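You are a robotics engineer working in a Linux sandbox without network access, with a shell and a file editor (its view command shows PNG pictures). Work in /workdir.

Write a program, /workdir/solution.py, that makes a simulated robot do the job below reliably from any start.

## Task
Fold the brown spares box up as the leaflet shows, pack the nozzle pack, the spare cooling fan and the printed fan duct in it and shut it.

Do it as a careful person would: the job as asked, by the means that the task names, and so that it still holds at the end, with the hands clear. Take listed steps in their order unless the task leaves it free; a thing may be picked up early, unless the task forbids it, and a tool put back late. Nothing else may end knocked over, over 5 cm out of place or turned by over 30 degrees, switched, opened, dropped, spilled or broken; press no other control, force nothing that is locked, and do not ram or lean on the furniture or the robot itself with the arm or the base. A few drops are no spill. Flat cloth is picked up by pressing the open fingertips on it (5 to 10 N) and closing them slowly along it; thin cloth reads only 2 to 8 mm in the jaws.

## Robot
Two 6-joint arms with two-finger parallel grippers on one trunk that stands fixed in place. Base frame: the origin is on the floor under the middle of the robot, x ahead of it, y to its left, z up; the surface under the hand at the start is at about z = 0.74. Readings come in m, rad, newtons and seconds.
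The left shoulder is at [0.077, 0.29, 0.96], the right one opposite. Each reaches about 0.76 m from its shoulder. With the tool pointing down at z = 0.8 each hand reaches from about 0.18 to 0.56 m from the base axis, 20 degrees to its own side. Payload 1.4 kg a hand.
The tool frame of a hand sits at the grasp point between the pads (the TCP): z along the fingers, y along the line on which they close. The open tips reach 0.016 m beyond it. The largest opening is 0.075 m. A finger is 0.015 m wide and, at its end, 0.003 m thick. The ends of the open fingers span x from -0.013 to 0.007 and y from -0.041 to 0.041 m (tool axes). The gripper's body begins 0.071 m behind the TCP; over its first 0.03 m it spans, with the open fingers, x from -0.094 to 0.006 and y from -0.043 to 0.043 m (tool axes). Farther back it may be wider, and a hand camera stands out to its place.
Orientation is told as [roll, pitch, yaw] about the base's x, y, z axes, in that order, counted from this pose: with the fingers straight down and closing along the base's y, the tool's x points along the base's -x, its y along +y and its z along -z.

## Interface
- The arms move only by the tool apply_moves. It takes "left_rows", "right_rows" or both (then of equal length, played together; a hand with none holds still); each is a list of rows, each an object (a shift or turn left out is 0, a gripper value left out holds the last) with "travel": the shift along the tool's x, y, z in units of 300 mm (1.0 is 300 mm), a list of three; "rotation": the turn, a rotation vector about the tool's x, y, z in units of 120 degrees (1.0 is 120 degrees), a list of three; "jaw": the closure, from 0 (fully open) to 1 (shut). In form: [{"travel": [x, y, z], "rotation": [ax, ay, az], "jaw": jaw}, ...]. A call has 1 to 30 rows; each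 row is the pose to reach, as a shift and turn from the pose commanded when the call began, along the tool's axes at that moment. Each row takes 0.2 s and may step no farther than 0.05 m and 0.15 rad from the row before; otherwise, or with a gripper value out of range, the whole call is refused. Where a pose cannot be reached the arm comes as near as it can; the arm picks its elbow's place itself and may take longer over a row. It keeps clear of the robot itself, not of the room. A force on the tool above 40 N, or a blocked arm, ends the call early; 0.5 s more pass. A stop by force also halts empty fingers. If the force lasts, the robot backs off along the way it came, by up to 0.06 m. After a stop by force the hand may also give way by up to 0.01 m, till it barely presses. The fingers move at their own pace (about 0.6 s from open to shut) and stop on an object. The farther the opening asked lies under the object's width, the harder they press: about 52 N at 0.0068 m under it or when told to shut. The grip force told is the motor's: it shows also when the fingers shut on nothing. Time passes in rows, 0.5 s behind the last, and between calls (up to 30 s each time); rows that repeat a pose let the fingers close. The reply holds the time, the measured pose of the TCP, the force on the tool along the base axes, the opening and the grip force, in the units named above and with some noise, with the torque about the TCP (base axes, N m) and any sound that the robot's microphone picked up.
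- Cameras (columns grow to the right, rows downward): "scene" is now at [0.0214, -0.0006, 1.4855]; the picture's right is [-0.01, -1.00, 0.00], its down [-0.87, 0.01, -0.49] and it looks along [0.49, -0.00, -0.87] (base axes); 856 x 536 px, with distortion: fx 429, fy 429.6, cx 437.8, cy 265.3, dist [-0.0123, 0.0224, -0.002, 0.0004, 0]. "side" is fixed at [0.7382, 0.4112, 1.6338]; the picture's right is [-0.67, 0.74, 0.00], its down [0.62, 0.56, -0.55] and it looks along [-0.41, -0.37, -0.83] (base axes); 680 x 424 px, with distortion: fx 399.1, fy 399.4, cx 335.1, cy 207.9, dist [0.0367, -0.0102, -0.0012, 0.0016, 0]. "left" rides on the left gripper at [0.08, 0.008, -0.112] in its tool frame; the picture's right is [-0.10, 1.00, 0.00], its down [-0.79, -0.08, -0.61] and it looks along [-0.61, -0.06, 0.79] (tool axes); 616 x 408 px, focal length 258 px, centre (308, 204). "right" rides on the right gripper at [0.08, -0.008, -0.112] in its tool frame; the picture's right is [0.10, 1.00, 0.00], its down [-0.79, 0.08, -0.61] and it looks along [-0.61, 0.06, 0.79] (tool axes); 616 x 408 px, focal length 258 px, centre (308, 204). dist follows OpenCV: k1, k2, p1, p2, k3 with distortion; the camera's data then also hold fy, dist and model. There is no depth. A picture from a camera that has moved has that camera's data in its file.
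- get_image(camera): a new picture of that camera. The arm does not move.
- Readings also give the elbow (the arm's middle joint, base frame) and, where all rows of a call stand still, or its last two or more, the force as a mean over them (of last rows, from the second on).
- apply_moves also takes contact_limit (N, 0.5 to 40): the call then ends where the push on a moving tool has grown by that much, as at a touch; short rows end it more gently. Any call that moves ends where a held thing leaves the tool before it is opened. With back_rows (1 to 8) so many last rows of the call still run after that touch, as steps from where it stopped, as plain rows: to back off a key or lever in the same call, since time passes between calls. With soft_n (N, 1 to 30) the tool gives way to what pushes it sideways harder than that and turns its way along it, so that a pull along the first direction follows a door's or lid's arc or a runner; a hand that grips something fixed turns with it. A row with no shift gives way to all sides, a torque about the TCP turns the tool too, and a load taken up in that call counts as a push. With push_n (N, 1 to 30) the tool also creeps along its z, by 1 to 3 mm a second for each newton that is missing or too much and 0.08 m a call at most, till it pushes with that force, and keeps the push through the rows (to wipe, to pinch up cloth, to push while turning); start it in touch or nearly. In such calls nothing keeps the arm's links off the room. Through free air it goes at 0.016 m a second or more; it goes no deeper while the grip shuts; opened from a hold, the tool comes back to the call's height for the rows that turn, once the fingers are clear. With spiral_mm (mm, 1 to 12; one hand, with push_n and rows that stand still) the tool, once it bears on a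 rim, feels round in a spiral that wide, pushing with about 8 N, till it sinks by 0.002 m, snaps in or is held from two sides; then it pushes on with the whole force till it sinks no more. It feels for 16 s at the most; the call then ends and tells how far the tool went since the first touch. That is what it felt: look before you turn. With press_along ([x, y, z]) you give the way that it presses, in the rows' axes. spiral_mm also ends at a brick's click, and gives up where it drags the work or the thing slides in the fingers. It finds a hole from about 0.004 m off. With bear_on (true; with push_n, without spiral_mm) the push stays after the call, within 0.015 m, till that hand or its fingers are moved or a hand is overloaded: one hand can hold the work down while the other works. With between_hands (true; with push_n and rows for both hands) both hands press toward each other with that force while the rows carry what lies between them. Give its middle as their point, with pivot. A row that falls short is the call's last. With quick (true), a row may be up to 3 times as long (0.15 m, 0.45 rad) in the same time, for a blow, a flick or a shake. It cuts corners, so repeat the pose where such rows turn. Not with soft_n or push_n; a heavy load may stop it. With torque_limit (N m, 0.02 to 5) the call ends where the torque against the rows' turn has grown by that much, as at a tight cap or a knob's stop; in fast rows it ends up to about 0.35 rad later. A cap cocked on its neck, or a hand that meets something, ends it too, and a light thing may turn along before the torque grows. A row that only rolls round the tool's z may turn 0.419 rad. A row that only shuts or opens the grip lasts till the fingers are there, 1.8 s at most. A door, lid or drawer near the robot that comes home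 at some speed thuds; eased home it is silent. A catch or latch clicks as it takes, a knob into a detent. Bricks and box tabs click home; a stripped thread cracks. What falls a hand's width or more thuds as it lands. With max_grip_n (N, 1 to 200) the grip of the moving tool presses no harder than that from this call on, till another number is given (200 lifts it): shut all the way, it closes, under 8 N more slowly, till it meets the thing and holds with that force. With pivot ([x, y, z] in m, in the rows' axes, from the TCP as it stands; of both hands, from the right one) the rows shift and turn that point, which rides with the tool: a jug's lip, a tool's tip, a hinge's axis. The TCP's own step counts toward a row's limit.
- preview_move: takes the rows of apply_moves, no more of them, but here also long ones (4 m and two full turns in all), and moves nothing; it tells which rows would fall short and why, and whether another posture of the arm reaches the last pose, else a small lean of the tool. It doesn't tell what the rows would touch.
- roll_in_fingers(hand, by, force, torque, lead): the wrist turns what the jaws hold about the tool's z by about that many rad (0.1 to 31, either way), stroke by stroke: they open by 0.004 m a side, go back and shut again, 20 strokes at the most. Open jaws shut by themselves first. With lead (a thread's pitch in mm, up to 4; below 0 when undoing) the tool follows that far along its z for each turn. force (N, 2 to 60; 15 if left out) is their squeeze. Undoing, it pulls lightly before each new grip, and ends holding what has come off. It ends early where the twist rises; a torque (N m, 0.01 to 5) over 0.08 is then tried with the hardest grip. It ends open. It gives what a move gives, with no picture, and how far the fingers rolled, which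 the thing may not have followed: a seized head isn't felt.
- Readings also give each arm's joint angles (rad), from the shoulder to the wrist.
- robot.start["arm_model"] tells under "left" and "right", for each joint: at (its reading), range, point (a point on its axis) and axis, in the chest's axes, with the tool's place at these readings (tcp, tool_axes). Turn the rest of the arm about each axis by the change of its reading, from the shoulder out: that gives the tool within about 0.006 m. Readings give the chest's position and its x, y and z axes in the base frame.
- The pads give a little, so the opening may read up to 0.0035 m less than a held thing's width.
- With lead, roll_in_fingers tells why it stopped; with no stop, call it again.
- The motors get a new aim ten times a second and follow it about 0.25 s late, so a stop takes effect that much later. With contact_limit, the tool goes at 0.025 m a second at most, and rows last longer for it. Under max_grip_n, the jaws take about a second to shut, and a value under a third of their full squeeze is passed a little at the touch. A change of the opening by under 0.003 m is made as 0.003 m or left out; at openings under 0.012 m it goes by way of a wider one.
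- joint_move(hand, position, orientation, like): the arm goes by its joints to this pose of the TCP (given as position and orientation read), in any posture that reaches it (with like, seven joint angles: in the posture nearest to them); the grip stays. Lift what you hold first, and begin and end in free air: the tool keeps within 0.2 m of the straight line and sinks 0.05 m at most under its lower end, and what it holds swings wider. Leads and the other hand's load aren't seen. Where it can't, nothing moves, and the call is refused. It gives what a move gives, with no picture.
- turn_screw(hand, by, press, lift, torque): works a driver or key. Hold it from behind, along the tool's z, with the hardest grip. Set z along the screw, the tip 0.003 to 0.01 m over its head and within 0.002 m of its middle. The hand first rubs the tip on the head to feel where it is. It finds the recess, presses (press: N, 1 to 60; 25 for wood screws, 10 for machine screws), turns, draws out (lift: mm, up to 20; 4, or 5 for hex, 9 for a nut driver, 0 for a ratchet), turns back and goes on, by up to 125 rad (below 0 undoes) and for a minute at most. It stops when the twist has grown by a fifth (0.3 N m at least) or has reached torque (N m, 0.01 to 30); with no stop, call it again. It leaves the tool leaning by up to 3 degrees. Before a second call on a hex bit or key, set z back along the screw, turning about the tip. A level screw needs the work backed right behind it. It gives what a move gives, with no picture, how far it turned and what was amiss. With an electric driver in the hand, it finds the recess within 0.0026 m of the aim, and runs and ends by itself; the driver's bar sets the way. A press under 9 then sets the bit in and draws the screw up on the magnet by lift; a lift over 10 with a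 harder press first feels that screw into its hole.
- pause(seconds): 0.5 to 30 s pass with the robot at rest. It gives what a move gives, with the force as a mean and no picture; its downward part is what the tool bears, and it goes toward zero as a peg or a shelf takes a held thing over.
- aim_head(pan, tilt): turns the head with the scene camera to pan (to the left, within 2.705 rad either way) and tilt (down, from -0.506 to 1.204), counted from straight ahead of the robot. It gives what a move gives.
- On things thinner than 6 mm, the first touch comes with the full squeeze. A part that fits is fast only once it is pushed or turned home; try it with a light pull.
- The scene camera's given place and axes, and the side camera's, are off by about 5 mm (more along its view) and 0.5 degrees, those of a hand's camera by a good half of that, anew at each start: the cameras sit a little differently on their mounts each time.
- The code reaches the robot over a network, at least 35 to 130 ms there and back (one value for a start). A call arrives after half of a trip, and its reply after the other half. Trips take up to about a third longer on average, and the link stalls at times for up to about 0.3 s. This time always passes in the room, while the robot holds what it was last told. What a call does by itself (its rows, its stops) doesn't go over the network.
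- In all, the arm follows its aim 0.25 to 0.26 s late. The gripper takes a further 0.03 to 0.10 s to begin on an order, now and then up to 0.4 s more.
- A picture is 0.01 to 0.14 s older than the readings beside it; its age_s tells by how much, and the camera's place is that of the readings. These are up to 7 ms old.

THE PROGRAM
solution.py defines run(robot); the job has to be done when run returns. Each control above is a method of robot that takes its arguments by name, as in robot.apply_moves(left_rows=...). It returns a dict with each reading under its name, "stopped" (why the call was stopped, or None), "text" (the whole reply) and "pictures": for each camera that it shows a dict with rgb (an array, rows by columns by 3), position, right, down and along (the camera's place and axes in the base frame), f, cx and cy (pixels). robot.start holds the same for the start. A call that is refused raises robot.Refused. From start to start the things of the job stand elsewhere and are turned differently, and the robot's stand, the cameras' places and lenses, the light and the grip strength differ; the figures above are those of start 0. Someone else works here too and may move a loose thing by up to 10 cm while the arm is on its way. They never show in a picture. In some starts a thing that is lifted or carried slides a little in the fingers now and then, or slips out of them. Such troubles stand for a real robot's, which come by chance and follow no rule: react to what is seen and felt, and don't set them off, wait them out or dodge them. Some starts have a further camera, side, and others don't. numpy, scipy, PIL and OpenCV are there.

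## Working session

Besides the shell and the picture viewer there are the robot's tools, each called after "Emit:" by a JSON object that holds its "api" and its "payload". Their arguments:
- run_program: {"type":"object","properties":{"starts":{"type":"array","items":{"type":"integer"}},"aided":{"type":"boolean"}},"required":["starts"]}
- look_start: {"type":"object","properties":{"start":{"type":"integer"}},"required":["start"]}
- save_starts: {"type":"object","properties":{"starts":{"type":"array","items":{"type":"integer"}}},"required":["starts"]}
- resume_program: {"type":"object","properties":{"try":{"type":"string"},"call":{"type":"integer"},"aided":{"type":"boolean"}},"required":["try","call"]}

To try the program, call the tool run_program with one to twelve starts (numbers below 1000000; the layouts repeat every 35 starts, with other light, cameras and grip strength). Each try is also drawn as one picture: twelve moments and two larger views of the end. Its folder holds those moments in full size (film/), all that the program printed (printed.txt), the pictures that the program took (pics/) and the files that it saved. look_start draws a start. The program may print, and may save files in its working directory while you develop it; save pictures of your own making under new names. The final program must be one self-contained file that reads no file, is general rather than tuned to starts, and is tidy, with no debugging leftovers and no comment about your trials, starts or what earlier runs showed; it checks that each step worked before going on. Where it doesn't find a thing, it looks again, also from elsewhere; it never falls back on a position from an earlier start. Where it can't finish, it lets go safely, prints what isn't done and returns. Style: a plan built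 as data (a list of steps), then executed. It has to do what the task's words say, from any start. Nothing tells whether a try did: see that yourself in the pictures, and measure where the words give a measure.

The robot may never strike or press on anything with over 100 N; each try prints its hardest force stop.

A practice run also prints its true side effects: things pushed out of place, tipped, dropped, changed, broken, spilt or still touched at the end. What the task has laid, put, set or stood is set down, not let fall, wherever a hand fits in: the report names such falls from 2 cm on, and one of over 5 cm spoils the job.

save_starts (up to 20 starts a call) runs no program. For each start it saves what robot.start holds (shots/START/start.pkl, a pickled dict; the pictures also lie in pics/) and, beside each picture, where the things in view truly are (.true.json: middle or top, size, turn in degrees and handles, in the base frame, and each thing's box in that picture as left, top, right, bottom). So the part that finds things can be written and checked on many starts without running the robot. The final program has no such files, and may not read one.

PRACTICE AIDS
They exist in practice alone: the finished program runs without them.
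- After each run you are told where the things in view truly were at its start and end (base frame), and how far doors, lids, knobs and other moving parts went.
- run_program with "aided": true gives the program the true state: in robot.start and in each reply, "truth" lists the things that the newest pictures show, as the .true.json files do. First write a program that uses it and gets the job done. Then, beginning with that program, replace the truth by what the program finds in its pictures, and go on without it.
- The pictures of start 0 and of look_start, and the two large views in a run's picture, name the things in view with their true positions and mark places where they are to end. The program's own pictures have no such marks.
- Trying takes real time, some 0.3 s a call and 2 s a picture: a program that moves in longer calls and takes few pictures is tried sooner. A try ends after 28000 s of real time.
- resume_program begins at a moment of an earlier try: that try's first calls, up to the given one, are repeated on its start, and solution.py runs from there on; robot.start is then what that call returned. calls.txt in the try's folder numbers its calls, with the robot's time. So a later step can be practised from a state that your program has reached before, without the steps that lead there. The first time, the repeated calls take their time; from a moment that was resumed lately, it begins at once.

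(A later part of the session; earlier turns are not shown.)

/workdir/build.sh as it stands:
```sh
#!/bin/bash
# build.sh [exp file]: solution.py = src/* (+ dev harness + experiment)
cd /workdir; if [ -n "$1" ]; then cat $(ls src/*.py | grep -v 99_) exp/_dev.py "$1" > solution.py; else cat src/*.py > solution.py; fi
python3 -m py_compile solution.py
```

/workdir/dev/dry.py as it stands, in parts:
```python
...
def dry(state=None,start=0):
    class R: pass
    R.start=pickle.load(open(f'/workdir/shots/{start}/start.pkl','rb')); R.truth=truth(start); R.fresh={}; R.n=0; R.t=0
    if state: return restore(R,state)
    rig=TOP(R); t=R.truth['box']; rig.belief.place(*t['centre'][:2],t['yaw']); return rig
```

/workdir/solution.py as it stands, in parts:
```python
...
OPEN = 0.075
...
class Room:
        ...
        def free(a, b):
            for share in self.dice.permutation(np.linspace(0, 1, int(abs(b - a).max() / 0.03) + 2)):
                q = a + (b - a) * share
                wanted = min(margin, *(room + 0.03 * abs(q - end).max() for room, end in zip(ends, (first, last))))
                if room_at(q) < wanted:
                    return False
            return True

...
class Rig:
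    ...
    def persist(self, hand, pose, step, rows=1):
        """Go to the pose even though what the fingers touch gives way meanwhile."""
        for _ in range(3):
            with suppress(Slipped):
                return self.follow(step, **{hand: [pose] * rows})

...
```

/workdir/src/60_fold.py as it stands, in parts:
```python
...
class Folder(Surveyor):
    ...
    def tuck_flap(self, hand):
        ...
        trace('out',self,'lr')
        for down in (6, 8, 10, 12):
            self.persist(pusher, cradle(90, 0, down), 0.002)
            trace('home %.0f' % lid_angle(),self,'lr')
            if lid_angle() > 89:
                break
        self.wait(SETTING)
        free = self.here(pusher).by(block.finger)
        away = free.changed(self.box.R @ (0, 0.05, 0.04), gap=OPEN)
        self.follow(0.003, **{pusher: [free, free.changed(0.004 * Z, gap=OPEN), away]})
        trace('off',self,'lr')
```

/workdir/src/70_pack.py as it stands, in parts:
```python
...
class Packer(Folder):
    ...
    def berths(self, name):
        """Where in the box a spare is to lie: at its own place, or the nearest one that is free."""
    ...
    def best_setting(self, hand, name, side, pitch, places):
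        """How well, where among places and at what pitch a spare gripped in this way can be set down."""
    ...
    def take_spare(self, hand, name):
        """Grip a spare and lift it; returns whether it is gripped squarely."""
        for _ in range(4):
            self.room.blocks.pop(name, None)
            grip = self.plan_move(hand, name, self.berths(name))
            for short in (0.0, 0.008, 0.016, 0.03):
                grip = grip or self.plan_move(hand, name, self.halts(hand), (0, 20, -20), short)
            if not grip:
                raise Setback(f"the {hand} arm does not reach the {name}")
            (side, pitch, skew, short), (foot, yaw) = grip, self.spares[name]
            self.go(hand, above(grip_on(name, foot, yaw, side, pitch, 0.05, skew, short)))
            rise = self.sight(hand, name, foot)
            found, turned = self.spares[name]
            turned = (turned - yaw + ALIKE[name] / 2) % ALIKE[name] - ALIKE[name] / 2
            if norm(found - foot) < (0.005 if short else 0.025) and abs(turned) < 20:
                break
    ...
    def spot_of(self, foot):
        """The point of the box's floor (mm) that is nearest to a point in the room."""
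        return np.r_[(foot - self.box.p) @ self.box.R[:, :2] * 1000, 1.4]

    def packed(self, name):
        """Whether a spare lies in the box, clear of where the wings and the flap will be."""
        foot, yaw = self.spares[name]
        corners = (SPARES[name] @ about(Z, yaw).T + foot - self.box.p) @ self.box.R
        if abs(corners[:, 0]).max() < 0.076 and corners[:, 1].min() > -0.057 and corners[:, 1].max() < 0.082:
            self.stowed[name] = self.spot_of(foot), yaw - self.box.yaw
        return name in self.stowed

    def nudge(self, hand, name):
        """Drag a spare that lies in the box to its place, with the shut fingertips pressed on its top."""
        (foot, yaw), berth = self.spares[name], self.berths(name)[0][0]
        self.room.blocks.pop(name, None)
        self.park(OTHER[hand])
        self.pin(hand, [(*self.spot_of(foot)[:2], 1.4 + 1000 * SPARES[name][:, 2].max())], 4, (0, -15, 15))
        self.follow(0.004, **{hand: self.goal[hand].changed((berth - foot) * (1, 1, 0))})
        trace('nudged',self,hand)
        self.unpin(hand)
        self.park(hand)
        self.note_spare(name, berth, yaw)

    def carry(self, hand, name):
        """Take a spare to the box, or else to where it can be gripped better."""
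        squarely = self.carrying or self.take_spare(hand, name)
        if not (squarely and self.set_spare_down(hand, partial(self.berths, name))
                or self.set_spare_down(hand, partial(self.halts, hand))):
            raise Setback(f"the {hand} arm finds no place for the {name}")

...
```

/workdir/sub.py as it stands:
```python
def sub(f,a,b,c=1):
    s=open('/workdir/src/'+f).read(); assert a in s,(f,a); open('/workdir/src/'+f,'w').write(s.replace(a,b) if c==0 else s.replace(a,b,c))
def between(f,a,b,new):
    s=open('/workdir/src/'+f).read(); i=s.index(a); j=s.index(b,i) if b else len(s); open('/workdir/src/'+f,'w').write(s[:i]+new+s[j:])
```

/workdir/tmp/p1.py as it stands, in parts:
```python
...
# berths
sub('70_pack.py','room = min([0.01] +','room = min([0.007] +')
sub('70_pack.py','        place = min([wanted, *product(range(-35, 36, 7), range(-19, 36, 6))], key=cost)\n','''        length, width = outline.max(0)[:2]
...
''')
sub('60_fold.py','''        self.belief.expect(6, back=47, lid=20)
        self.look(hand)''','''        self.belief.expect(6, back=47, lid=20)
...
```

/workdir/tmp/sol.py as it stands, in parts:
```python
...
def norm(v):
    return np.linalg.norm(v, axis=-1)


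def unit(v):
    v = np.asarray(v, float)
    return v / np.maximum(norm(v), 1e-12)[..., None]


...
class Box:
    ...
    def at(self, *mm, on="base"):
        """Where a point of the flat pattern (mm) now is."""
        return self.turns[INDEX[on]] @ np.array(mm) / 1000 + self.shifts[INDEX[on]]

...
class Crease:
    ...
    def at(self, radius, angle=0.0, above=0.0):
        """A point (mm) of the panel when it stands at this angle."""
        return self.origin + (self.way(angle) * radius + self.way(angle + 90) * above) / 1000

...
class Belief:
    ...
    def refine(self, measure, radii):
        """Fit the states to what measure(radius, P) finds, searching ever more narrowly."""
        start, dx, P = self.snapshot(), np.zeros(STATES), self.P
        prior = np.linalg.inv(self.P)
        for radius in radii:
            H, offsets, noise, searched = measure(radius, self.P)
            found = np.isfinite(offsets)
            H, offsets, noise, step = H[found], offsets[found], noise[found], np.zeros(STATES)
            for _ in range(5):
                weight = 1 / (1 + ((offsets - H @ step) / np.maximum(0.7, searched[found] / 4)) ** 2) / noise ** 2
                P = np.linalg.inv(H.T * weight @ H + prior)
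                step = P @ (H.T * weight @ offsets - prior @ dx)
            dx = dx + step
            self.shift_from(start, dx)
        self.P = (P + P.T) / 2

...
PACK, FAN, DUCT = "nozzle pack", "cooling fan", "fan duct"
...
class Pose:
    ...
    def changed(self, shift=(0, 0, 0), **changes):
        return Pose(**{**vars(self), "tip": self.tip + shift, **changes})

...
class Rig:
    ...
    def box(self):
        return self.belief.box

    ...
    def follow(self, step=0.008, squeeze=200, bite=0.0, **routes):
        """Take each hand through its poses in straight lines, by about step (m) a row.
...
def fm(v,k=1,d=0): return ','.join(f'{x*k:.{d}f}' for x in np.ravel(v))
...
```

```bash
cd /workdir && grep -v "look\|range" runs/091_start84/log.txt | cut -c1-170
```

```text
  move nozzle pack None
  move nozzle pack 1.087,270.000,-52.000,20.000,0.000
  spare nozzle pack 0.80 723,-111,749 92
490 down r:280,-257,12 e 3,-1,6 dR 0,-1,-0 F -13,-3,3 g75/0 | box -2,4,-0 y1 t0 flap=58 fearR=90 wingL=99 lid=17 sideR=90 front=89 top=92 inner=87 wingR=100
491 shut r:280,-256,13 e 4,-0,6 dR 0,-1,-0 F -0,-0,0 g66/11 | box -2,4,-0 y1 t0 
492 lifted r:254,-261,74 e -4,1,-8 dR -0,1,-0 F 5,2,-1 g66/11 | box -2,4,-0 y1 t0 fearL=90
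494 set r:-5,-545,6 e 2,-3,4 dR -0,-1,-0 F -1,1,3 g65/11 | box -2,4,-0 y1 t0 bearL=92 back=47 bearR=91 sideL=90
496 off r:-31,-537,89 e -2,-2,-2 dR -0,0,-1 F 0,0,-2 g75/0 | box -2,4,-0 y1 t0 
  spare nozzle pack 0.89 461,-412,740 60
   TRUE box 443,137,741 4.0 {'pack': '-23,-542,8 y-126', 'fan': '32,24,12 y0', 'duct': '-31,31,12 y0'}
  move nozzle pack None
  move nozzle pack 1.362,270.000,-15.000,0.000,0.000
  spare nozzle pack 0.90 456,-410,740 60
500 down r:-15,-544,4 e 0,0,6 dR -0,-0,0 F -1,1,5 g75/0 | box -2,4,-0 y1 t0 
501 shut r:-14,-545,4 e 1,-1,6 dR 0,-0,0 F -2,0,2 g58/15 | box -2,4,-0 y1 t0 
502 lifted r:-22,-542,80 e -2,-1,-1 dR 0,0,0 F -1,-1,-4 g58/14 | box -2,4,-0 y1 t0 
504 set r:-9,-542,3 e -1,-0,5 dR -0,0,-0 F -1,0,3 g58/15 | box -2,4,-0 y1 t0 
506 off r:-5,-535,97 e -0,0,-1 dR -0,0,-0 F -0,1,-1 g68/0 | box -2,4,-0 y1 t0 
  spare nozzle pack 0.92 464,-405,740 164
   TRUE box 443,137,741 4.0 {'pack': '-15,-538,8 y159', 'fan': '32,24,12 y0', 'duct': '-31,31,12 y0'}
  move nozzle pack None
  move nozzle pack 1.362,270.000,-15.000,0.000,0.000
  spare nozzle pack 0.95 467,-405,740 164
511 down r:-6,-540,4 e 0,-2,4 dR -0,-0,-0 F -1,-0,3 g75/0 | box -2,4,-0 y1 t0 
512 shut r:-6,-539,3 e 0,-1,2 dR -0,0,-0 F -1,-1,2 g58/16 | box -2,4,-0 y1 t0 
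513 lifted r:-9,-543,83 e -0,1,-1 dR -0,0,-0 F 1,1,-2 g58/15 | box -2,4,-0 y1 t0 
516 set r:-9,-542,3 e -1,0,4 dR -0,0,-0 F -0,0,4 g58/16 | box -2,4,-0 y1 t0 
518 off r:-6,-537,96 e -1,-3,-2 dR -0,0,-0 F 1,1,-0 g68/0 | box -2,4,-0 y1 t0 
  spare nozzle pack 0.92 460,-407,740 164
   TRUE box 443,137,741 4.0 {'pack': '-18,-540,8 y-19', 'fan': '32,24,12 y0', 'duct': '-31,31,12 y0'}
NUDGE nozzle pack (0, -19) -14,-543,1
  pin ((np.float64(-13.598418827624414), np.float64(-542.696793592269), np.float64(19.4)), 180, 15, 15) -2
fail the left hand finds no place to hold the box down
NUDGE cooling fan (55, 40) 33,25,1
  pin ((np.float64(33.02486566393971), np.float64(24.55428136771822), np.float64(21.4)), 0, 0, 0) 0.7
525 pinned l:34,26,22 e 0,1,0 dR -0,0,0 F 2,-2,5 g0/36 | box -2,4,-0 y1 t0 
526 nudged l:48,36,21 e -7,-4,-0 dR -0,1,-0 F -5,0,3 g0/37 | box -2,4,-0 y1 t0 
  spare cooling fan 0.74 498,179,740 0
   TRUE box 443,137,741 4.0 {'pack': '-18,-540,8 y-19', 'fan': '48,36,12 y0', 'duct': '-31,31,12 y0'}
NUDGE cooling fan (31, 35) 55,44,1
  pin ((np.float64(55.119204458955814), np.float64(43.88491645991135), np.float64(21.4)), 0, 0, -15) 0.61
534 pinned l:58,45,23 e 2,1,2 dR 0,-0,-0 F 1,-1,6 g0/42 | box -2,4,-0 y1 t0 
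535 nudged l:43,39,24 e 12,4,2 dR 0,-2,0 F 2,-0,2 g0/41 | box -2,4,-0 y1 t0 
  spare cooling fan 0.76 482,172,740 68
   TRUE box 443,137,741 4.0 {'pack': '-18,-540,8 y-19', 'fan': '34,31,12 y0', 'duct': '-31,31,12 y0'}
NUDGE fan duct (-55, 40) -28,34,1
  pin ((np.float64(-28.148280755267265), np.float64(33.783658531482665), np.float64(21.4)), 0, 0, 0) 0.7
543 pinned l:-28,32,21 e -0,-2,-0 dR 0,-0,-0 F -3,2,5 g0/38 | box -2,4,-0 y1 t0 
544 nudged l:-40,37,21 e 15,-3,-0 dR -1,-3,0 F 4,-1,2 g0/38 | box -2,4,-0 y1 t0 
  spare fan duct 0.83 403,169,740 4
   TRUE box 443,137,741 4.0 {'pack': '-18,-540,8 y-19', 'fan': '34,31,12 y0', 'duct': '-43,36,12 y-1'}
NUDGE fan duct (-31, 35) -40,39,1
  pin ((np.float64(-39.971651237636706), np.float64(38.68507441032899), np.float64(21.4)), 0, 0, 0) 0.7
553 pinned l:-39,41,22 e 1,2,0 dR 0,0,0 F -0,0,5 g0/42 | box -2,4,-0 y1 t0 
554 nudged l:-40,41,22 e -9,6,0 dR 1,2,0 F -2,2,4 g0/41 | box -2,4,-0 y1 t0 
  spare fan duct 0.89 404,169,740 4
   TRUE box 443,137,741 4.0 {'pack': '-18,-540,8 y-19', 'fan': '34,31,12 y0', 'duct': '-42,36,12 y-1'}
NUDGE nozzle pack (45, -38) -14,-543,1
  pin ((np.float64(-14.323852801125277), np.float64(-542.8395790434495), np.float64(19.4)), 180, 15, 15) -2
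fail the left hand finds no place to hold the box down
NUDGE nozzle pack (0, -19) -14,-543,1
  pin ((np.float64(-14.323852801125277), np.float64(-542.8395790434495), np.float64(19.4)), 180, 15, 15) -2
fail the left hand finds no place to hold the box down
```

```bash
cd /workdir && cat > tmp/g2.py <<'E'
import sys; sys.path.insert(0,'/workdir/dev')
from dry import *
for st in ('090_start84','087_start76','087_start85','090_start89'):
  rig=dry(st+':26'); h='right'; rig.room.blocks.pop(PACK,None); print(st,np.round(rig.box.p,3),np.round(rig.arms[h].points[0],3),fm(rig.spot_of(rig.berths(PACK)[0][0])))
  for y in (-15,-19,-24,-28,-32,-36):
    pl=[(rig.box.at(0,y,1.4),rig.box.yaw+a) for a in (0,180)]
    print('  ',y,[(s,p,round(rig.best_setting(h,PACK,s,p,pl)[0],2)) for s in (0,90) for p in (-15,-30,-45,-52) if rig.best_setting(h,PACK,s,p,pl)[0]])
E
python3 tmp/g2.py | sed 's/np.float64//g'
```

```text
090_start84 [0.445 0.133 0.741] [ 0.06  -0.3    0.919] -7,-20,1
   -15 [(90, -30, 1.2), (90, -45, (1.08)), (90, -52, (0.98))]
   -19 [(0, -30, (1.1)), (0, -45, (1.09)), (0, -52, (0.89)), (90, -30, 1.2), (90, -45, 1.0), (90, -52, (0.92))]
   -24 [(0, -30, (1.08)), (0, -45, (0.87)), (90, -30, 1.2), (90, -45, (0.96))]
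   -28 [(90, -30, (1.15)), (90, -45, (0.9))]
   -32 [(90, -30, (1.1))]
   -36 []
087_start76 [0.456 0.139 0.741] [ 0.06  -0.3    0.919] -0,-19,1
   -15 [(0, -30, 1.2), (0, -45, (1.16)), (0, -52, (1.11)), (90, -30, 1.2), (90, -45, (1.07)), (90, -52, (0.98))]
   -19 [(0, -30, (1.16)), (0, -45, (1.09)), (0, -52, (0.91)), (90, -30, 1.2), (90, -45, 1.0), (90, -52, (0.91))]
   -24 [(0, -30, (1.07)), (0, -45, (0.86)), (90, -30, 1.2), (90, -45, (0.95))]
   -28 [(90, -30, (1.14)), (90, -45, (0.89))]
   -32 [(90, -30, (1.09))]
   -36 []
087_start85 [0.46  0.14  0.741] [ 0.06  -0.3    0.919] 0,-19,1
   -15 [(0, -30, (1.17)), (0, -45, (1.16)), (0, -52, (1.1)), (90, -30, 1.2), (90, -45, (1.08)), (90, -52, (0.98))]
   -19 [(0, -30, (1.16)), (0, -45, (1.09)), (0, -52, (0.91)), (90, -30, 1.2), (90, -45, 1.0), (90, -52, (0.91))]
   -24 [(0, -30, (1.06)), (0, -45, (0.86)), (90, -30, 1.2), (90, -45, (0.95))]
   -28 [(90, -30, (1.14)), (90, -45, (0.89))]
   -32 [(90, -30, (1.08))]
   -36 []
090_start89 [0.441 0.133 0.741] [ 0.06  -0.3    0.919] 0,-19,1
   -15 [(0, -30, (1.09)), (0, -45, (1.09)), (0, -52, (1.09)), (90, -30, 1.2), (90, -45, (1.08)), (90, -52, (0.98))]
   -19 [(0, -30, (1.16)), (0, -45, (1.09)), (0, -52, (0.91)), (90, -30, 1.2), (90, -45, 1.0), (90, -52, (0.92))]
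   -24 [(0, -30, (1.07)), (0, -45, (0.87)), (90, -30, 1.2), (90, -45, (0.96))]
   -28 [(90, -30, (1.15)), (90, -45, (0.9))]
   -32 [(90, -30, (1.09))]
   -36 [(90, -30, (0.99))]
```

```bash
cd /workdir && cat > tmp/p.py <<'E'
from sub import *
sub('70_pack.py','''        self.follow(0.004, **{hand: self.goal[hand].changed((berth - foot) * (1, 1, 0))})
''','''        shift = (berth - foot) * (1, 1, 0)
        self.follow(0.004, **{hand: self.goal[hand].changed(shift, force=2 * unit(shift) - 4 * Z)})
''')
sub('70_pack.py','''        for _ in range(4):
            if self.carrying or (abs(self.spot_of(self.spares[name][0])[:2]) > (85, 68)).any():
                self.carry(hand, name)
            elif self.packed(name):
                return
''','''        for _ in range(5):
            spot = self.spot_of(self.spares[name][0])
            if self.carrying or (abs(spot[:2]) > (85, 68)).any():
                self.carry(hand, name)
            elif norm(self.spot_of(self.berths(name)[0][0]) - spot) < 16 and self.packed(name):
                return
''')
E
PYTHONPATH=. python3 tmp/p.py; ./lg.sh 090_start74 350 360 230; ./lg.sh 090_start84 104 111 230; grep -h -B2 -A3 "passed its limit" runs/090_start70/log.txt runs/090_start89/log.txt | cut -c1-200
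```

```text
453 low -0.7,1.7,0.1 l:1,30,73 e 1,-1,4 F 0,2,4 g55/0 | r:-0,-59,57 e -0,1,0 F -10,-9,-0 g0/40 | box 2,-1,-1 y-0 flap=102 lid=63
455 push 5 61 l:1,29,71 e 1,0,7 F -1,2,7 g56/2 | r:-2,-59,55 e -2,1,-2 F -4,-5,-1 g0/39 | box 2,-1,-1 y-0 flap=105
457 push 7 63 l:2,30,69 e 2,1,5 F -0,1,8 g56/2 | r:-5,-60,52 e -5,0,-5 F -4,-5,-1 g0/39 | box 2,-1,-1 y-0 flap=103 lid=68
459 push 9 79 l:1,34,57 e 1,5,-8 F 4,3,5 g56/1 | r:-11,-57,56 e -11,3,-1 F -4,-6,-0 g0/39 | box 1,3,-1 y-0 back=87 flap=91 lid=86 bearL=89 bearR=89
461 push 12 93 l:-3,34,48 e -3,5,-16 F 2,-0,9 g56/2 | r:-5,-42,65 e -5,18,8 F -10,-7,0 g0/40 | box -3,4,-1 y-0 lid=95 flap=84
462 out l:-3,34,49 e -3,7,-8 F -1,2,4 g55/1 | r:-2,-92,64 e -2,0,-2 F 3,2,-1 g0/40 | box -2,3,-1 y-0 
463 home 92 l:-3,32,49 e -3,6,-2 F 1,5,8 g55/4 | r:-2,-92,64 e -2,0,-2 F 3,2,-0 g0/39 | box -2,3,-1 y-0 back=89 flap=86
 >> 465 stopped in row 3 (left hand): the held thing left the tool; the commanded pose is now the measured one
!! SETBACK stopped in row 3 (left hand): the held thing left the tool; the commanded pose is now the play < follow < tuck_flap < shut_lid
465 at l:-4,53,31 e 0,0,0 F -0,-1,0 g55/0 | r:-1,-92,64 e 0,0,0 F -1,-1,0 g0/39 | box -1,2,-1 y-0 flap=84
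 box 0.94 411,142,740 -1
 >> 125 stopped in row 16 (left hand): the held thing left the tool; the commanded pose is now the measured one
126 off l:75,0,62 e -9,0,-14 F -10,2,-0 g74/0 | box -6,5,1 y-1 sideR=22
 look 127 l 118/126 3,-1,-1 [31/32] 
 pinch sideR start 21 inset 17 b0.0 -20 -1 0 60 [99. 59. 46.]
 >> 128 left hand out of reach, approached as far as the arm can: row 10 (row 10: joint 4 at its end (1 is at the shoulder); short by 0.003 m and 0.035 rad)
!! SETBACK a move fell short play < swing < go_to_posture < go < pinch < raise_panel < raise_side
128 at l:101,-20,29 e 0,0,0 F -2,0,1 g74/0 | r:-146,-697,239 e -0,-0,0 F 0,1,-1 g75/0 | box -3,3,1 y-0 
 box 0.90 455,214,740 -1
    look 192 l 256/315 2,0,-1 [14/26] 
194 bite l:-17,-59,1 e -2,-2,-0 dR 0,0,-0 F -1,-1,20 g67/13 | box 3,-3,-0 y-0 t0 inner=96
    >> 195 stopped in row 10 (left hand): the force on the tool passed its limit at 40 N (the readings are from after the stop); the commanded pose is now the measured one
196 off l:-13,-53,85 e 2,4,-9 dR 3,-1,-1 F 2,-0,-3 g75/0 | box 3,3,1 y-0 t0 inner=93 front=18
    look 197 l 213/268 0,-6,0 [17/18] 
  pinch front start 24 inset 16 b0.0 -15 1 0 50 [86. 49. 55.]
--
    look 71 l 103/177 2,1,-0 [23/34] 
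 73 bite l:-89,-2,-0 e -6,-2,-2 dR -0,0,-0 F -2,-2,20 g47/15 | box 1,5,1 y0 t0 
    >> 74 stopped in row 7 (left hand): the force on the tool passed its limit at 40 N (the readings are from after the stop); the commanded pose is now the measured one
 75 off l:-80,2,72 e 3,2,-4 dR 1,-1,0 F -3,0,0 g75/0 | box 10,3,1 y-1 t0 sideL=4
    look 76 l 169/223 -7,0,0 [33/34] 
  pinch sideL start 6 inset 3 b0.0 0 1 0 40 [46. 38. 50.]
```

```bash
cd /workdir && cat > tmp/p.py <<'E'
from sub import *
sub('60_fold.py','''        away = free.changed(self.box.R @ (0, 0.05, 0.04), gap=OPEN)
        self.follow(0.003, **{pusher: [free, free.changed(0.004 * Z, gap=OPEN), away]})
''','''        for pose in (free, free.changed(0.004 * Z, gap=OPEN), free.changed(self.box.R @ (0, 0.05, 0.04), gap=OPEN)):
            self.persist(pusher, pose, 0.003)
''')
E
PYTHONPATH=. python3 tmp/p.py; ./final.py; python3 tmp/unused.py; cp solution.py final_ctx14.py; rm -rf src_ctx14; cp -r src src_ctx14; ./build.sh exp/e8.py
```

```text
2378 lines; longest 120 ; over 120: 0
def run 2370
undefined set()
```

Emit:
{"api": "run_program", "payload": {"starts": [75,77,78,80,81,82,83,87,92,94,96,97], "aided": true}}

```text
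start 75: the program ran to its end; ended at 1575 s after 529 calls; force stops 1, the hardest at 40 N; side effects: none; picture: runs/092_start75/film.png
truly, at the start (base frame, m): brown spares box middle [0.444, 0.228, 0.741], turned 25.0 degrees; nozzle pack middle [0.614, -0.171, 0.758], turned -78.0 degrees; brown spares box inside top [0.443, 0.23, 0.743], turned 25.0 degrees; spare cooling fan middle [0.447, -0.205, 0.759], turned -78.0 degrees; printed fan duct middle [0.53, -0.188, 0.759], turned -78.0 degrees; brown spares box left side middle [0.343, 0.181, 0.741], turned to 0.0 degrees (shut 90.0, open 0.0); brown spares box left front ear middle [0.383, 0.095, 0.741], turned to -0.0 degrees (shut 90.0, open 0.0); brown spares box left back ear middle [0.304, 0.266, 0.741], turned to 0.0 degrees (shut 90.0, open 0.0); brown spares box front wall middle [0.483, 0.143, 0.741], turned to -0.0 degrees (shut 90.0, open 0.0); brown spares box wall top middle [0.495, 0.118, 0.741], turned to -0.0 degrees (shut 90.0, open 0.0); brown spares box inner wall middle [0.506, 0.093, 0.741], turned to -0.0 degrees (shut 90.0, open 0.0); brown spares box back wall middle [0.404, 0.313, 0.741], turned to -0.0 degrees (shut 90.0, open 0.0); brown spares box left lid wing middle [0.275, 0.354, 0.741], turned to 0.0 degrees (shut 90.0, open 0.0); brown spares box lid middle [0.367, 0.394, 0.741], turned to -0.0 degrees (shut 90.0, open 0.0); brown spares box right side middle [0.545, 0.275, 0.741], turned to -0.0 degrees (shut 90.0, open 0.0); brown spares box right front ear middle [0.584, 0.188, 0.741], turned to -0.0 degrees (shut 90.0, open 0.0)
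truly, at the end (base frame, m): brown spares box middle [0.388, 0.137, 0.741], turned 2.0 degrees; nozzle pack middle [0.386, 0.113, 0.752], turned 2.0 degrees; brown spares box inside top [0.388, 0.138, 0.743], turned 2.0 degrees; spare cooling fan middle [0.418, 0.172, 0.753], turned 0.0 degrees; printed fan duct middle [0.354, 0.172, 0.753], turned -87.0 degrees; brown spares box left back ear middle [0.326, 0.2, 0.766], turned to 89.4 degrees (shut 90.0, open 0.0); brown spares box back wall middle [0.385, 0.207, 0.766], turned to 87.7 degrees (shut 90.0, open 0.0); brown spares box right back ear middle [0.444, 0.205, 0.766], turned to 89.4 degrees (shut 90.0, open 0.0); brown spares box lid middle [0.388, 0.144, 0.787], turned to 95.2 degrees (shut 90.0, open 0.0); brown spares box left lid wing middle [0.308, 0.139, 0.769], turned to 98.5 degrees (shut 90.0, open 0.0); brown spares box left side middle [0.301, 0.133, 0.766], turned to 89.7 degrees (shut 90.0, open 0.0); brown spares box right lid wing middle [0.466, 0.145, 0.769], turned to 99.9 degrees (shut 90.0, open 0.0); brown spares box right side middle [0.474, 0.14, 0.766], turned to 89.7 degrees (shut 90.0, open 0.0); spares order board middle [0.526, -0.189, 0.744], turned -78.0 degrees
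truly, parts that move: brown spares box left side turns from 90 (shut) to 0 (open) degrees: 0 at the start, 0 to 140.8 on the way, 89.7 at the end; brown spares box left front ear turns from 90 (shut) to 0 (open) degrees: -0 at the start, -13.1 to 154.7 on the way, 89.6 at the end; brown spares box left back ear turns from 90 (shut) to 0 (open) degrees: 0 at the start, -13.1 to 154.1 on the way, 89.4 at the end; brown spares box front wall turns from 90 (shut) to 0 (open) degrees: -0 at the start, -1.8 to 90.9 on the way, 89.4 at the end; brown spares box wall top turns from 90 (shut) to 0 (open) degrees: -0 at the start, -3.7 to 93.9 on the way, 91.8 at the end; brown spares box inner wall turns from 90 (shut) to 0 (open) degrees: -0 at the start, -0 to 155 on the way, 87.4 at the end; brown spares box back wall turns from 90 (shut) to 0 (open) degrees: -0 at the start, -1.9 to 90.6 on the way, 87.7 at the end; brown spares box left lid wing turns from 90 (shut) to 0 (open) degrees: 0 at the start, 0 to 165.8 on the way, 98.5 at the end
raise the front wall: stopped in row 4 (left hand): the held thing left the tool; the commanded pose is now the measured one

start 77: the program ran to its end; ended at 1503 s after 482 calls; force stops 2, the hardest at 61 N; side effects: none; picture: runs/092_start77/film.png
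truly, at the start (base frame, m): brown spares box middle [0.405, 0.113, 0.741], turned -5.0 degrees; nozzle pack middle [0.621, -0.165, 0.758], turned -86.0 degrees; brown spares box inside top [0.406, 0.114, 0.743], turned -5.0 degrees; spare cooling fan middle [0.451, -0.176, 0.759], turned -86.0 degrees; printed fan duct middle [0.536, -0.171, 0.759], turned -86.0 degrees; spares order board middle [0.531, -0.171, 0.744], turned -86.0 degrees; brown spares box left front ear middle [0.287, 0.027, 0.741], turned to -0.0 degrees (shut 90.0, open 0.0); brown spares box left side middle [0.295, 0.121, 0.741], turned to -0.0 degrees (shut 90.0, open 0.0); brown spares box inner wall middle [0.394, -0.036, 0.741], turned to 0.0 degrees (shut 90.0, open 0.0); brown spares box wall top middle [0.396, -0.009, 0.741], turned to -0.0 degrees (shut 90.0, open 0.0); brown spares box left back ear middle [0.302, 0.214, 0.741], turned to 0.0 degrees (shut 90.0, open 0.0); brown spares box front wall middle [0.398, 0.019, 0.741], turned to -0.0 degrees (shut 90.0, open 0.0); brown spares box back wall middle [0.413, 0.206, 0.741], turned to -0.0 degrees (shut 90.0, open 0.0); brown spares box right front ear middle [0.509, 0.009, 0.741], turned to -0.0 degrees (shut 90.0, open 0.0); brown spares box left lid wing middle [0.32, 0.305, 0.741], turned to 0.0 degrees (shut 90.0, open 0.0); brown spares box right side middle [0.516, 0.104, 0.741], turned to -0.0 degrees (shut 90.0, open 0.0)
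truly, at the end (base frame, m): brown spares box middle [0.405, 0.136, 0.741], turned 0.0 degrees; nozzle pack middle [0.405, 0.105, 0.752], turned -3.0 degrees; brown spares box inside top [0.405, 0.137, 0.743], turned 0.0 degrees; spare cooling fan middle [0.437, 0.166, 0.753], turned 0.0 degrees; printed fan duct middle [0.375, 0.171, 0.753], turned -90.0 degrees; brown spares box left back ear middle [0.346, 0.202, 0.766], turned to 89.8 degrees (shut 90.0, open 0.0); brown spares box back wall middle [0.405, 0.206, 0.766], turned to 87.7 degrees (shut 90.0, open 0.0); brown spares box right back ear middle [0.464, 0.201, 0.766], turned to 89.9 degrees (shut 90.0, open 0.0); brown spares box left lid wing middle [0.326, 0.141, 0.769], turned to 98.9 degrees (shut 90.0, open 0.0); brown spares box lid middle [0.405, 0.143, 0.787], turned to 95.3 degrees (shut 90.0, open 0.0); brown spares box left side middle [0.318, 0.136, 0.766], turned to 89.8 degrees (shut 90.0, open 0.0); brown spares box right lid wing middle [0.484, 0.14, 0.769], turned to 100.0 degrees (shut 90.0, open 0.0)
truly, parts that move: brown spares box left front ear turns from 90 (shut) to 0 (open) degrees: -0 at the start, -14.6 to 154.4 on the way, 89.6 at the end; brown spares box left side turns from 90 (shut) to 0 (open) degrees: -0 at the start, -0 to 141.6 on the way, 89.8 at the end; brown spares box inner wall turns from 90 (shut) to 0 (open) degrees: 0 at the start, 0 to 155 on the way, 88.2 at the end; brown spares box wall top turns from 90 (shut) to 0 (open) degrees: -0 at the start, -0 to 93.1 on the way, 91 at the end; brown spares box left back ear turns from 90 (shut) to 0 (open) degrees: 0 at the start, -14.7 to 154.5 on the way, 89.8 at the end; brown spares box front wall turns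 from 90 (shut) to 0 (open) degrees: -0 at the start, -0.1 to 90.6 on the way, 89.4 at the end; brown spares box back wall turns from 90 (shut) to 0 (open) degrees: -0 at the start, -0.9 to 90.6 on the way, 87.7 at the end; brown spares box right front ear turns from 90 (shut) to 0 (open) degrees: -0 at the start, -21.5 to 154.2 on the way, 89.6 at the end

start 78: the program ran to its end; ended at 1460 s after 487 calls; force stops 0; side effects: none; picture: runs/092_start78/film.png
truly, at the start (base frame, m): brown spares box middle [0.391, 0.208, 0.741], turned 19.0 degrees; nozzle pack middle [0.55, -0.091, 0.758], turned -50.0 degrees; brown spares box inside top [0.39, 0.21, 0.743], turned 19.0 degrees; spare cooling fan middle [0.42, -0.2, 0.759], turned -50.0 degrees; printed fan duct middle [0.485, -0.146, 0.759], turned -50.0 degrees; brown spares box left front ear middle [0.316, 0.083, 0.741], turned to -0.0 degrees (shut 90.0, open 0.0); brown spares box left side middle [0.286, 0.173, 0.741], turned to -0.0 degrees (shut 90.0, open 0.0); brown spares box front wall middle [0.421, 0.12, 0.741], turned to -0.0 degrees (shut 90.0, open 0.0); brown spares box wall top middle [0.43, 0.093, 0.741], turned to -0.0 degrees (shut 90.0, open 0.0); brown spares box left back ear middle [0.256, 0.262, 0.741], turned to 0.0 degrees (shut 90.0, open 0.0); brown spares box inner wall middle [0.438, 0.067, 0.741], turned to 0.0 degrees (shut 90.0, open 0.0); brown spares box back wall middle [0.361, 0.297, 0.741], turned to -0.0 degrees (shut 90.0, open 0.0); brown spares box right front ear middle [0.526, 0.154, 0.741], turned to -0.0 degrees (shut 90.0, open 0.0); brown spares box right side middle [0.496, 0.244, 0.741], turned to -0.0 degrees (shut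 90.0, open 0.0); brown spares box left lid wing middle [0.237, 0.352, 0.741], turned to 0.0 degrees (shut 90.0, open 0.0); brown spares box lid middle [0.333, 0.381, 0.741], turned to -0.0 degrees (shut 90.0, open 0.0)
truly, at the end (base frame, m): brown spares box middle [0.405, 0.144, 0.741], turned 0.0 degrees; nozzle pack middle [0.402, 0.131, 0.752], turned -1.0 degrees; brown spares box inside top [0.405, 0.146, 0.743], turned 0.0 degrees; spare cooling fan middle [0.437, 0.181, 0.753], turned 3.0 degrees; printed fan duct middle [0.376, 0.182, 0.753], turned 91.0 degrees; brown spares box left back ear middle [0.346, 0.21, 0.766], turned to 89.4 degrees (shut 90.0, open 0.0); brown spares box back wall middle [0.405, 0.214, 0.766], turned to 87.6 degrees (shut 90.0, open 0.0); brown spares box right back ear middle [0.465, 0.21, 0.766], turned to 89.4 degrees (shut 90.0, open 0.0); brown spares box left lid wing middle [0.326, 0.149, 0.769], turned to 99.0 degrees (shut 90.0, open 0.0); brown spares box lid middle [0.405, 0.151, 0.788], turned to 94.9 degrees (shut 90.0, open 0.0); brown spares box left side middle [0.319, 0.144, 0.766], turned to 89.7 degrees (shut 90.0, open 0.0); box leaflet middle [0.66, 0.28, 0.873], turned -91.0 degrees; brown spares box right lid wing middle [0.484, 0.149, 0.769], turned to 99.3 degrees (shut 90.0, open 0.0); brown spares box right side middle [0.492, 0.144, 0.766], turned to 89.7 degrees (shut 90.0, open 0.0)
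truly, parts that move: brown spares box left front ear turns from 90 (shut) to 0 (open) degrees: -0 at the start, -12.7 to 155 on the way, 89.6 at the end; brown spares box left side turns from 90 (shut) to 0 (open) degrees: -0 at the start, -0 to 140.6 on the way, 89.7 at the end; brown spares box front wall turns from 90 (shut) to 0 (open) degrees: -0 at the start, -0.3 to 90.6 on the way, 89.4 at the end; brown spares box wall top turns from 90 (shut) to 0 (open) degrees: -0 at the start, -0 to 92.7 on the way, 91 at the end; brown spares box left back ear turns from 90 (shut) to 0 (open) degrees: 0 at the start, -12.7 to 154.5 on the way, 89.4 at the end; brown spares box inner wall turns from 90 (shut) to 0 (open) degrees: 0 at the start, 0 to 154.8 on the way, 88.2 at the end; brown spares box back wall turns from 90 (shut) to 0 (open) degrees: -0 at the start, -1.1 to 90.6 on the way, 87.6 at the end; brown spares box right front ear turns from 90 (shut) to 0 (open) degrees: -0 at the start, -49.8 to 154.1 on the way, 89.6 at the end
pack the cooling fan: the fingers have missed the cooling fan

start 80: the program ran to its end; ended at 1534 s after 499 calls; force stops 0; side effects: none; picture: runs/092_start80/film.png
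truly, at the start (base frame, m): brown spares box middle [0.447, 0.241, 0.741], turned 3.0 degrees; nozzle pack middle [0.376, -0.058, 0.758], turned 1.0 degrees; brown spares box inside top [0.447, 0.242, 0.743], turned 3.0 degrees; spare cooling fan middle [0.381, -0.228, 0.759], turned 1.0 degrees; printed fan duct middle [0.378, -0.143, 0.759], turned 1.0 degrees; spares order board middle [0.379, -0.148, 0.744], turned 1.0 degrees; brown spares box left front ear middle [0.342, 0.139, 0.741], turned to -0.0 degrees (shut 90.0, open 0.0); brown spares box left side middle [0.336, 0.234, 0.741], turned to -0.0 degrees (shut 90.0, open 0.0); brown spares box wall top middle [0.454, 0.119, 0.741], turned to -0.0 degrees (shut 90.0, open 0.0); brown spares box inner wall middle [0.456, 0.092, 0.741], turned to 0.0 degrees (shut 90.0, open 0.0); brown spares box front wall middle [0.452, 0.147, 0.741], turned to -0.0 degrees (shut 90.0, open 0.0); brown spares box left back ear middle [0.33, 0.327, 0.741], turned to 0.0 degrees (shut 90.0, open 0.0); brown spares box back wall middle [0.441, 0.334, 0.741], turned to -0.0 degrees (shut 90.0, open 0.0); brown spares box right front ear middle [0.563, 0.153, 0.741], turned to -0.0 degrees (shut 90.0, open 0.0); brown spares box left lid wing middle [0.335, 0.42, 0.741], turned to 0.0 degrees (shut 90.0, open 0.0); brown spares box right side middle [0.558, 0.247, 0.741], turned to -0.0 degrees (shut 90.0, open 0.0)
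truly, at the end (base frame, m): brown spares box middle [0.405, 0.139, 0.741], turned 1.0 degrees; nozzle pack middle [0.404, 0.129, 0.752], turned -1.0 degrees; brown spares box inside top [0.405, 0.141, 0.743], turned 1.0 degrees; spare cooling fan middle [0.439, 0.17, 0.753], turned 1.0 degrees; printed fan duct middle [0.375, 0.171, 0.753], turned 90.0 degrees; brown spares box left back ear middle [0.345, 0.204, 0.766], turned to 89.9 degrees (shut 90.0, open 0.0); brown spares box back wall middle [0.404, 0.209, 0.766], turned to 87.7 degrees (shut 90.0, open 0.0); brown spares box right back ear middle [0.463, 0.205, 0.766], turned to 89.9 degrees (shut 90.0, open 0.0); brown spares box left lid wing middle [0.326, 0.143, 0.769], turned to 100.4 degrees (shut 90.0, open 0.0); brown spares box lid middle [0.405, 0.146, 0.788], turned to 94.8 degrees (shut 90.0, open 0.0); brown spares box left side middle [0.318, 0.138, 0.766], turned to 89.7 degrees (shut 90.0, open 0.0); spares order board middle [0.379, -0.148, 0.744], turned 1.0 degrees; brown spares box right lid wing middle [0.483, 0.145, 0.769], turned to 100.5 degrees (shut 90.0, open 0.0)
truly, parts that move: brown spares box left front ear turns from 90 (shut) to 0 (open) degrees: -0 at the start, -30.2 to 152.2 on the way, 89.6 at the end; brown spares box left side turns from 90 (shut) to 0 (open) degrees: -0 at the start, -0 to 147.3 on the way, 89.7 at the end; brown spares box wall top turns from 90 (shut) to 0 (open) degrees: -0 at the start, -0 to 94.3 on the way, 92.4 at the end; brown spares box inner wall turns from 90 (shut) to 0 (open) degrees: 0 at the start, 0 to 155 on the way, 86.7 at the end; brown spares box front wall turns from 90 (shut) to 0 (open) degrees: -0 at the start, -0.1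 to 90.7 on the way, 89.4 at the end; brown spares box left back ear turns from 90 (shut) to 0 (open) degrees: 0 at the start, -30.1 to 154.4 on the way, 89.9 at the end; brown spares box back wall turns from 90 (shut) to 0 (open) degrees: -0 at the start, -0.7 to 90.6 on the way, 87.7 at the end; brown spares box right front ear turns from 90 (shut) to 0 (open) degrees: -0 at the start, -17 to 153.9 on the way, 89.6 at the end
pack the cooling fan: the fingers have missed the cooling fan

start 81: the program ran to its end; ended at 1467 s after 473 calls; force stops 0; side effects: none; picture: runs/092_start81/film.png
truly, at the start (base frame, m): brown spares box middle [0.388, 0.117, 0.741], turned 13.0 degrees; nozzle pack middle [0.534, -0.338, 0.758], turned -171.0 degrees; brown spares box inside top [0.387, 0.119, 0.743], turned 13.0 degrees; spare cooling fan middle [0.508, -0.17, 0.759], turned -171.0 degrees; printed fan duct middle [0.521, -0.254, 0.759], turned -171.0 degrees; brown spares box left side middle [0.28, 0.092, 0.741], turned to -0.0 degrees (shut 90.0, open 0.0); brown spares box left front ear middle [0.302, -0.001, 0.741], turned to -0.0 degrees (shut 90.0, open 0.0); brown spares box left back ear middle [0.258, 0.183, 0.741], turned to 0.0 degrees (shut 90.0, open 0.0); brown spares box front wall middle [0.409, 0.026, 0.741], turned to -0.0 degrees (shut 90.0, open 0.0); spares order board middle [0.52, -0.249, 0.744], turned -171.0 degrees; brown spares box back wall middle [0.366, 0.209, 0.741], turned to -0.0 degrees (shut 90.0, open 0.0); brown spares box wall top middle [0.416, -0.001, 0.741], turned to -0.0 degrees (shut 90.0, open 0.0); brown spares box inner wall middle [0.422, -0.028, 0.741], turned to 0.0 degrees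 (shut 90.0, open 0.0); brown spares box right side middle [0.496, 0.143, 0.741], turned to -0.0 degrees (shut 90.0, open 0.0); brown spares box left lid wing middle [0.247, 0.274, 0.741], turned to 0.0 degrees (shut 90.0, open 0.0); brown spares box right front ear middle [0.518, 0.051, 0.741], turned to -0.0 degrees (shut 90.0, open 0.0)
truly, at the end (base frame, m): brown spares box middle [0.398, 0.145, 0.741], turned 0.0 degrees; nozzle pack middle [0.398, 0.119, 0.752], turned 0.0 degrees; brown spares box inside top [0.398, 0.146, 0.743], turned 0.0 degrees; spare cooling fan middle [0.429, 0.177, 0.753], turned -90.0 degrees; printed fan duct middle [0.366, 0.177, 0.753], turned -178.0 degrees; brown spares box left back ear middle [0.339, 0.21, 0.766], turned to 89.6 degrees (shut 90.0, open 0.0); brown spares box back wall middle [0.398, 0.215, 0.766], turned to 87.6 degrees (shut 90.0, open 0.0); brown spares box right back ear middle [0.457, 0.211, 0.766], turned to 89.6 degrees (shut 90.0, open 0.0); brown spares box lid middle [0.398, 0.152, 0.788], turned to 94.9 degrees (shut 90.0, open 0.0); brown spares box left lid wing middle [0.319, 0.149, 0.769], turned to 99.8 degrees (shut 90.0, open 0.0); brown spares box left side middle [0.311, 0.144, 0.766], turned to 89.7 degrees (shut 90.0, open 0.0); spares order board middle [0.521, -0.249, 0.744], turned -171.0 degrees; yellow towel middle [0.625, 0.639, 0.765], its own corners [[0.655, 0.739, 0.748], [0.555, 0.658, 0.741], [0.599, 0.518, 0.743], [0.674, 0.686, 0.755]], 20% lying open; brown spares box right lid wing middle [0.477, 0.15, 0.769], turned to 99.9 degrees (shut 90.0, open 0.0); brown spares box right side middle [0.485, 0.145, 0.766], turned to 89.7 degrees (shut 90.0, open 0.0)
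truly, parts that move: brown spares box left side turns from 90 (shut) to 0 (open) degrees: -0 at the start, -0 to 142.1 on the way, 89.7 at the end; brown spares box left front ear turns from 90 (shut) to 0 (open) degrees: -0 at the start, -16.5 to 154.8 on the way, 89.6 at the end; brown spares box left back ear turns from 90 (shut) to 0 (open) degrees: 0 at the start, -16.5 to 154.2 on the way, 89.6 at the end; brown spares box front wall turns from 90 (shut) to 0 (open) degrees: -0 at the start, -0.2 to 90.6 on the way, 89.4 at the end; brown spares box back wall turns from 90 (shut) to 0 (open) degrees: -0 at the start, -1.3 to 90.6 on the way, 87.6 at the end; brown spares box wall top turns from 90 (shut) to 0 (open) degrees: -0 at the start, -0 to 93.3 on the way, 91.6 at the end; brown spares box inner wall turns from 90 (shut) to 0 (open) degrees: 0 at the start, 0 to 154.6 on the way, 87.6 at the end; brown spares box right side turns from 90 (shut) to 0 (open) degrees: -0 at the start, -0 to 145.9 on the way, 89.7 at the end

start 82: the program ran to its end; ended at 1770 s after 590 calls; force stops 2, the hardest at 40 N; side effects: none; picture: runs/092_start82/film.png
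truly, at the start (base frame, m): brown spares box middle [0.452, 0.287, 0.741], turned 16.0 degrees; nozzle pack middle [0.468, -0.05, 0.758], turned 56.0 degrees; brown spares box inside top [0.451, 0.289, 0.743], turned 16.0 degrees; spare cooling fan middle [0.609, -0.146, 0.759], turned 56.0 degrees; printed fan duct middle [0.539, -0.098, 0.759], turned 56.0 degrees; brown spares box left side middle [0.345, 0.257, 0.741], turned to -0.0 degrees (shut 90.0, open 0.0); brown spares box left front ear middle [0.371, 0.166, 0.741], turned to -0.0 degrees (shut 90.0, open 0.0); brown spares box left back ear middle [0.32, 0.347, 0.741], turned to 0.0 degrees (shut 90.0, open 0.0); brown spares box front wall middle [0.478, 0.197, 0.741], turned to -0.0 degrees (shut 90.0, open 0.0); brown spares box wall top middle [0.485, 0.17, 0.741], turned to -0.0 degrees (shut 90.0, open 0.0); brown spares box inner wall middle [0.493, 0.144, 0.741], turned to -0.0 degrees (shut 90.0, open 0.0); brown spares box back wall middle [0.426, 0.378, 0.741], turned to -0.0 degrees (shut 90.0, open 0.0); brown spares box left lid wing middle [0.304, 0.438, 0.741], turned to 0.0 degrees (shut 90.0, open 0.0); brown spares box right side middle [0.559, 0.318, 0.741], turned to -0.0 degrees (shut 90.0, open 0.0); brown spares box right front ear middle [0.585, 0.227, 0.741], turned to -0.0 degrees (shut 90.0, open 0.0); brown spares box lid middle [0.402, 0.463, 0.741], turned to 0.0 degrees (shut 90.0, open 0.0)
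truly, at the end (base frame, m): brown spares box middle [0.289, 0.113, 0.741], turned 10.0 degrees; nozzle pack middle [0.293, 0.089, 0.752], turned -171.0 degrees; brown spares box inside top [0.288, 0.114, 0.743], turned 10.0 degrees; spare cooling fan middle [0.329, 0.149, 0.753], turned 176.0 degrees; printed fan duct middle [0.279, 0.144, 0.75], turned -14.0 degrees; brown spares box right back ear middle [0.336, 0.188, 0.766], turned to 89.4 degrees (shut 90.0, open 0.0); brown spares box back wall middle [0.277, 0.182, 0.766], turned to 87.7 degrees (shut 90.0, open 0.0); brown spares box left back ear middle [0.219, 0.168, 0.766], turned to 89.4 degrees (shut 90.0, open 0.0); brown spares box lid middle [0.287, 0.12, 0.787], turned to 95.3 degrees (shut 90.0, open 0.0); brown spares box right lid wing middle [0.365, 0.131, 0.769], turned to 100.0 degrees (shut 90.0, open 0.0); brown spares box right side middle [0.374, 0.127, 0.766], turned to 89.7 degrees (shut 90.0, open 0.0); brown spares box left lid wing middle [0.21, 0.104, 0.769], turned to 99.9 degrees (shut 90.0, open 0.0)
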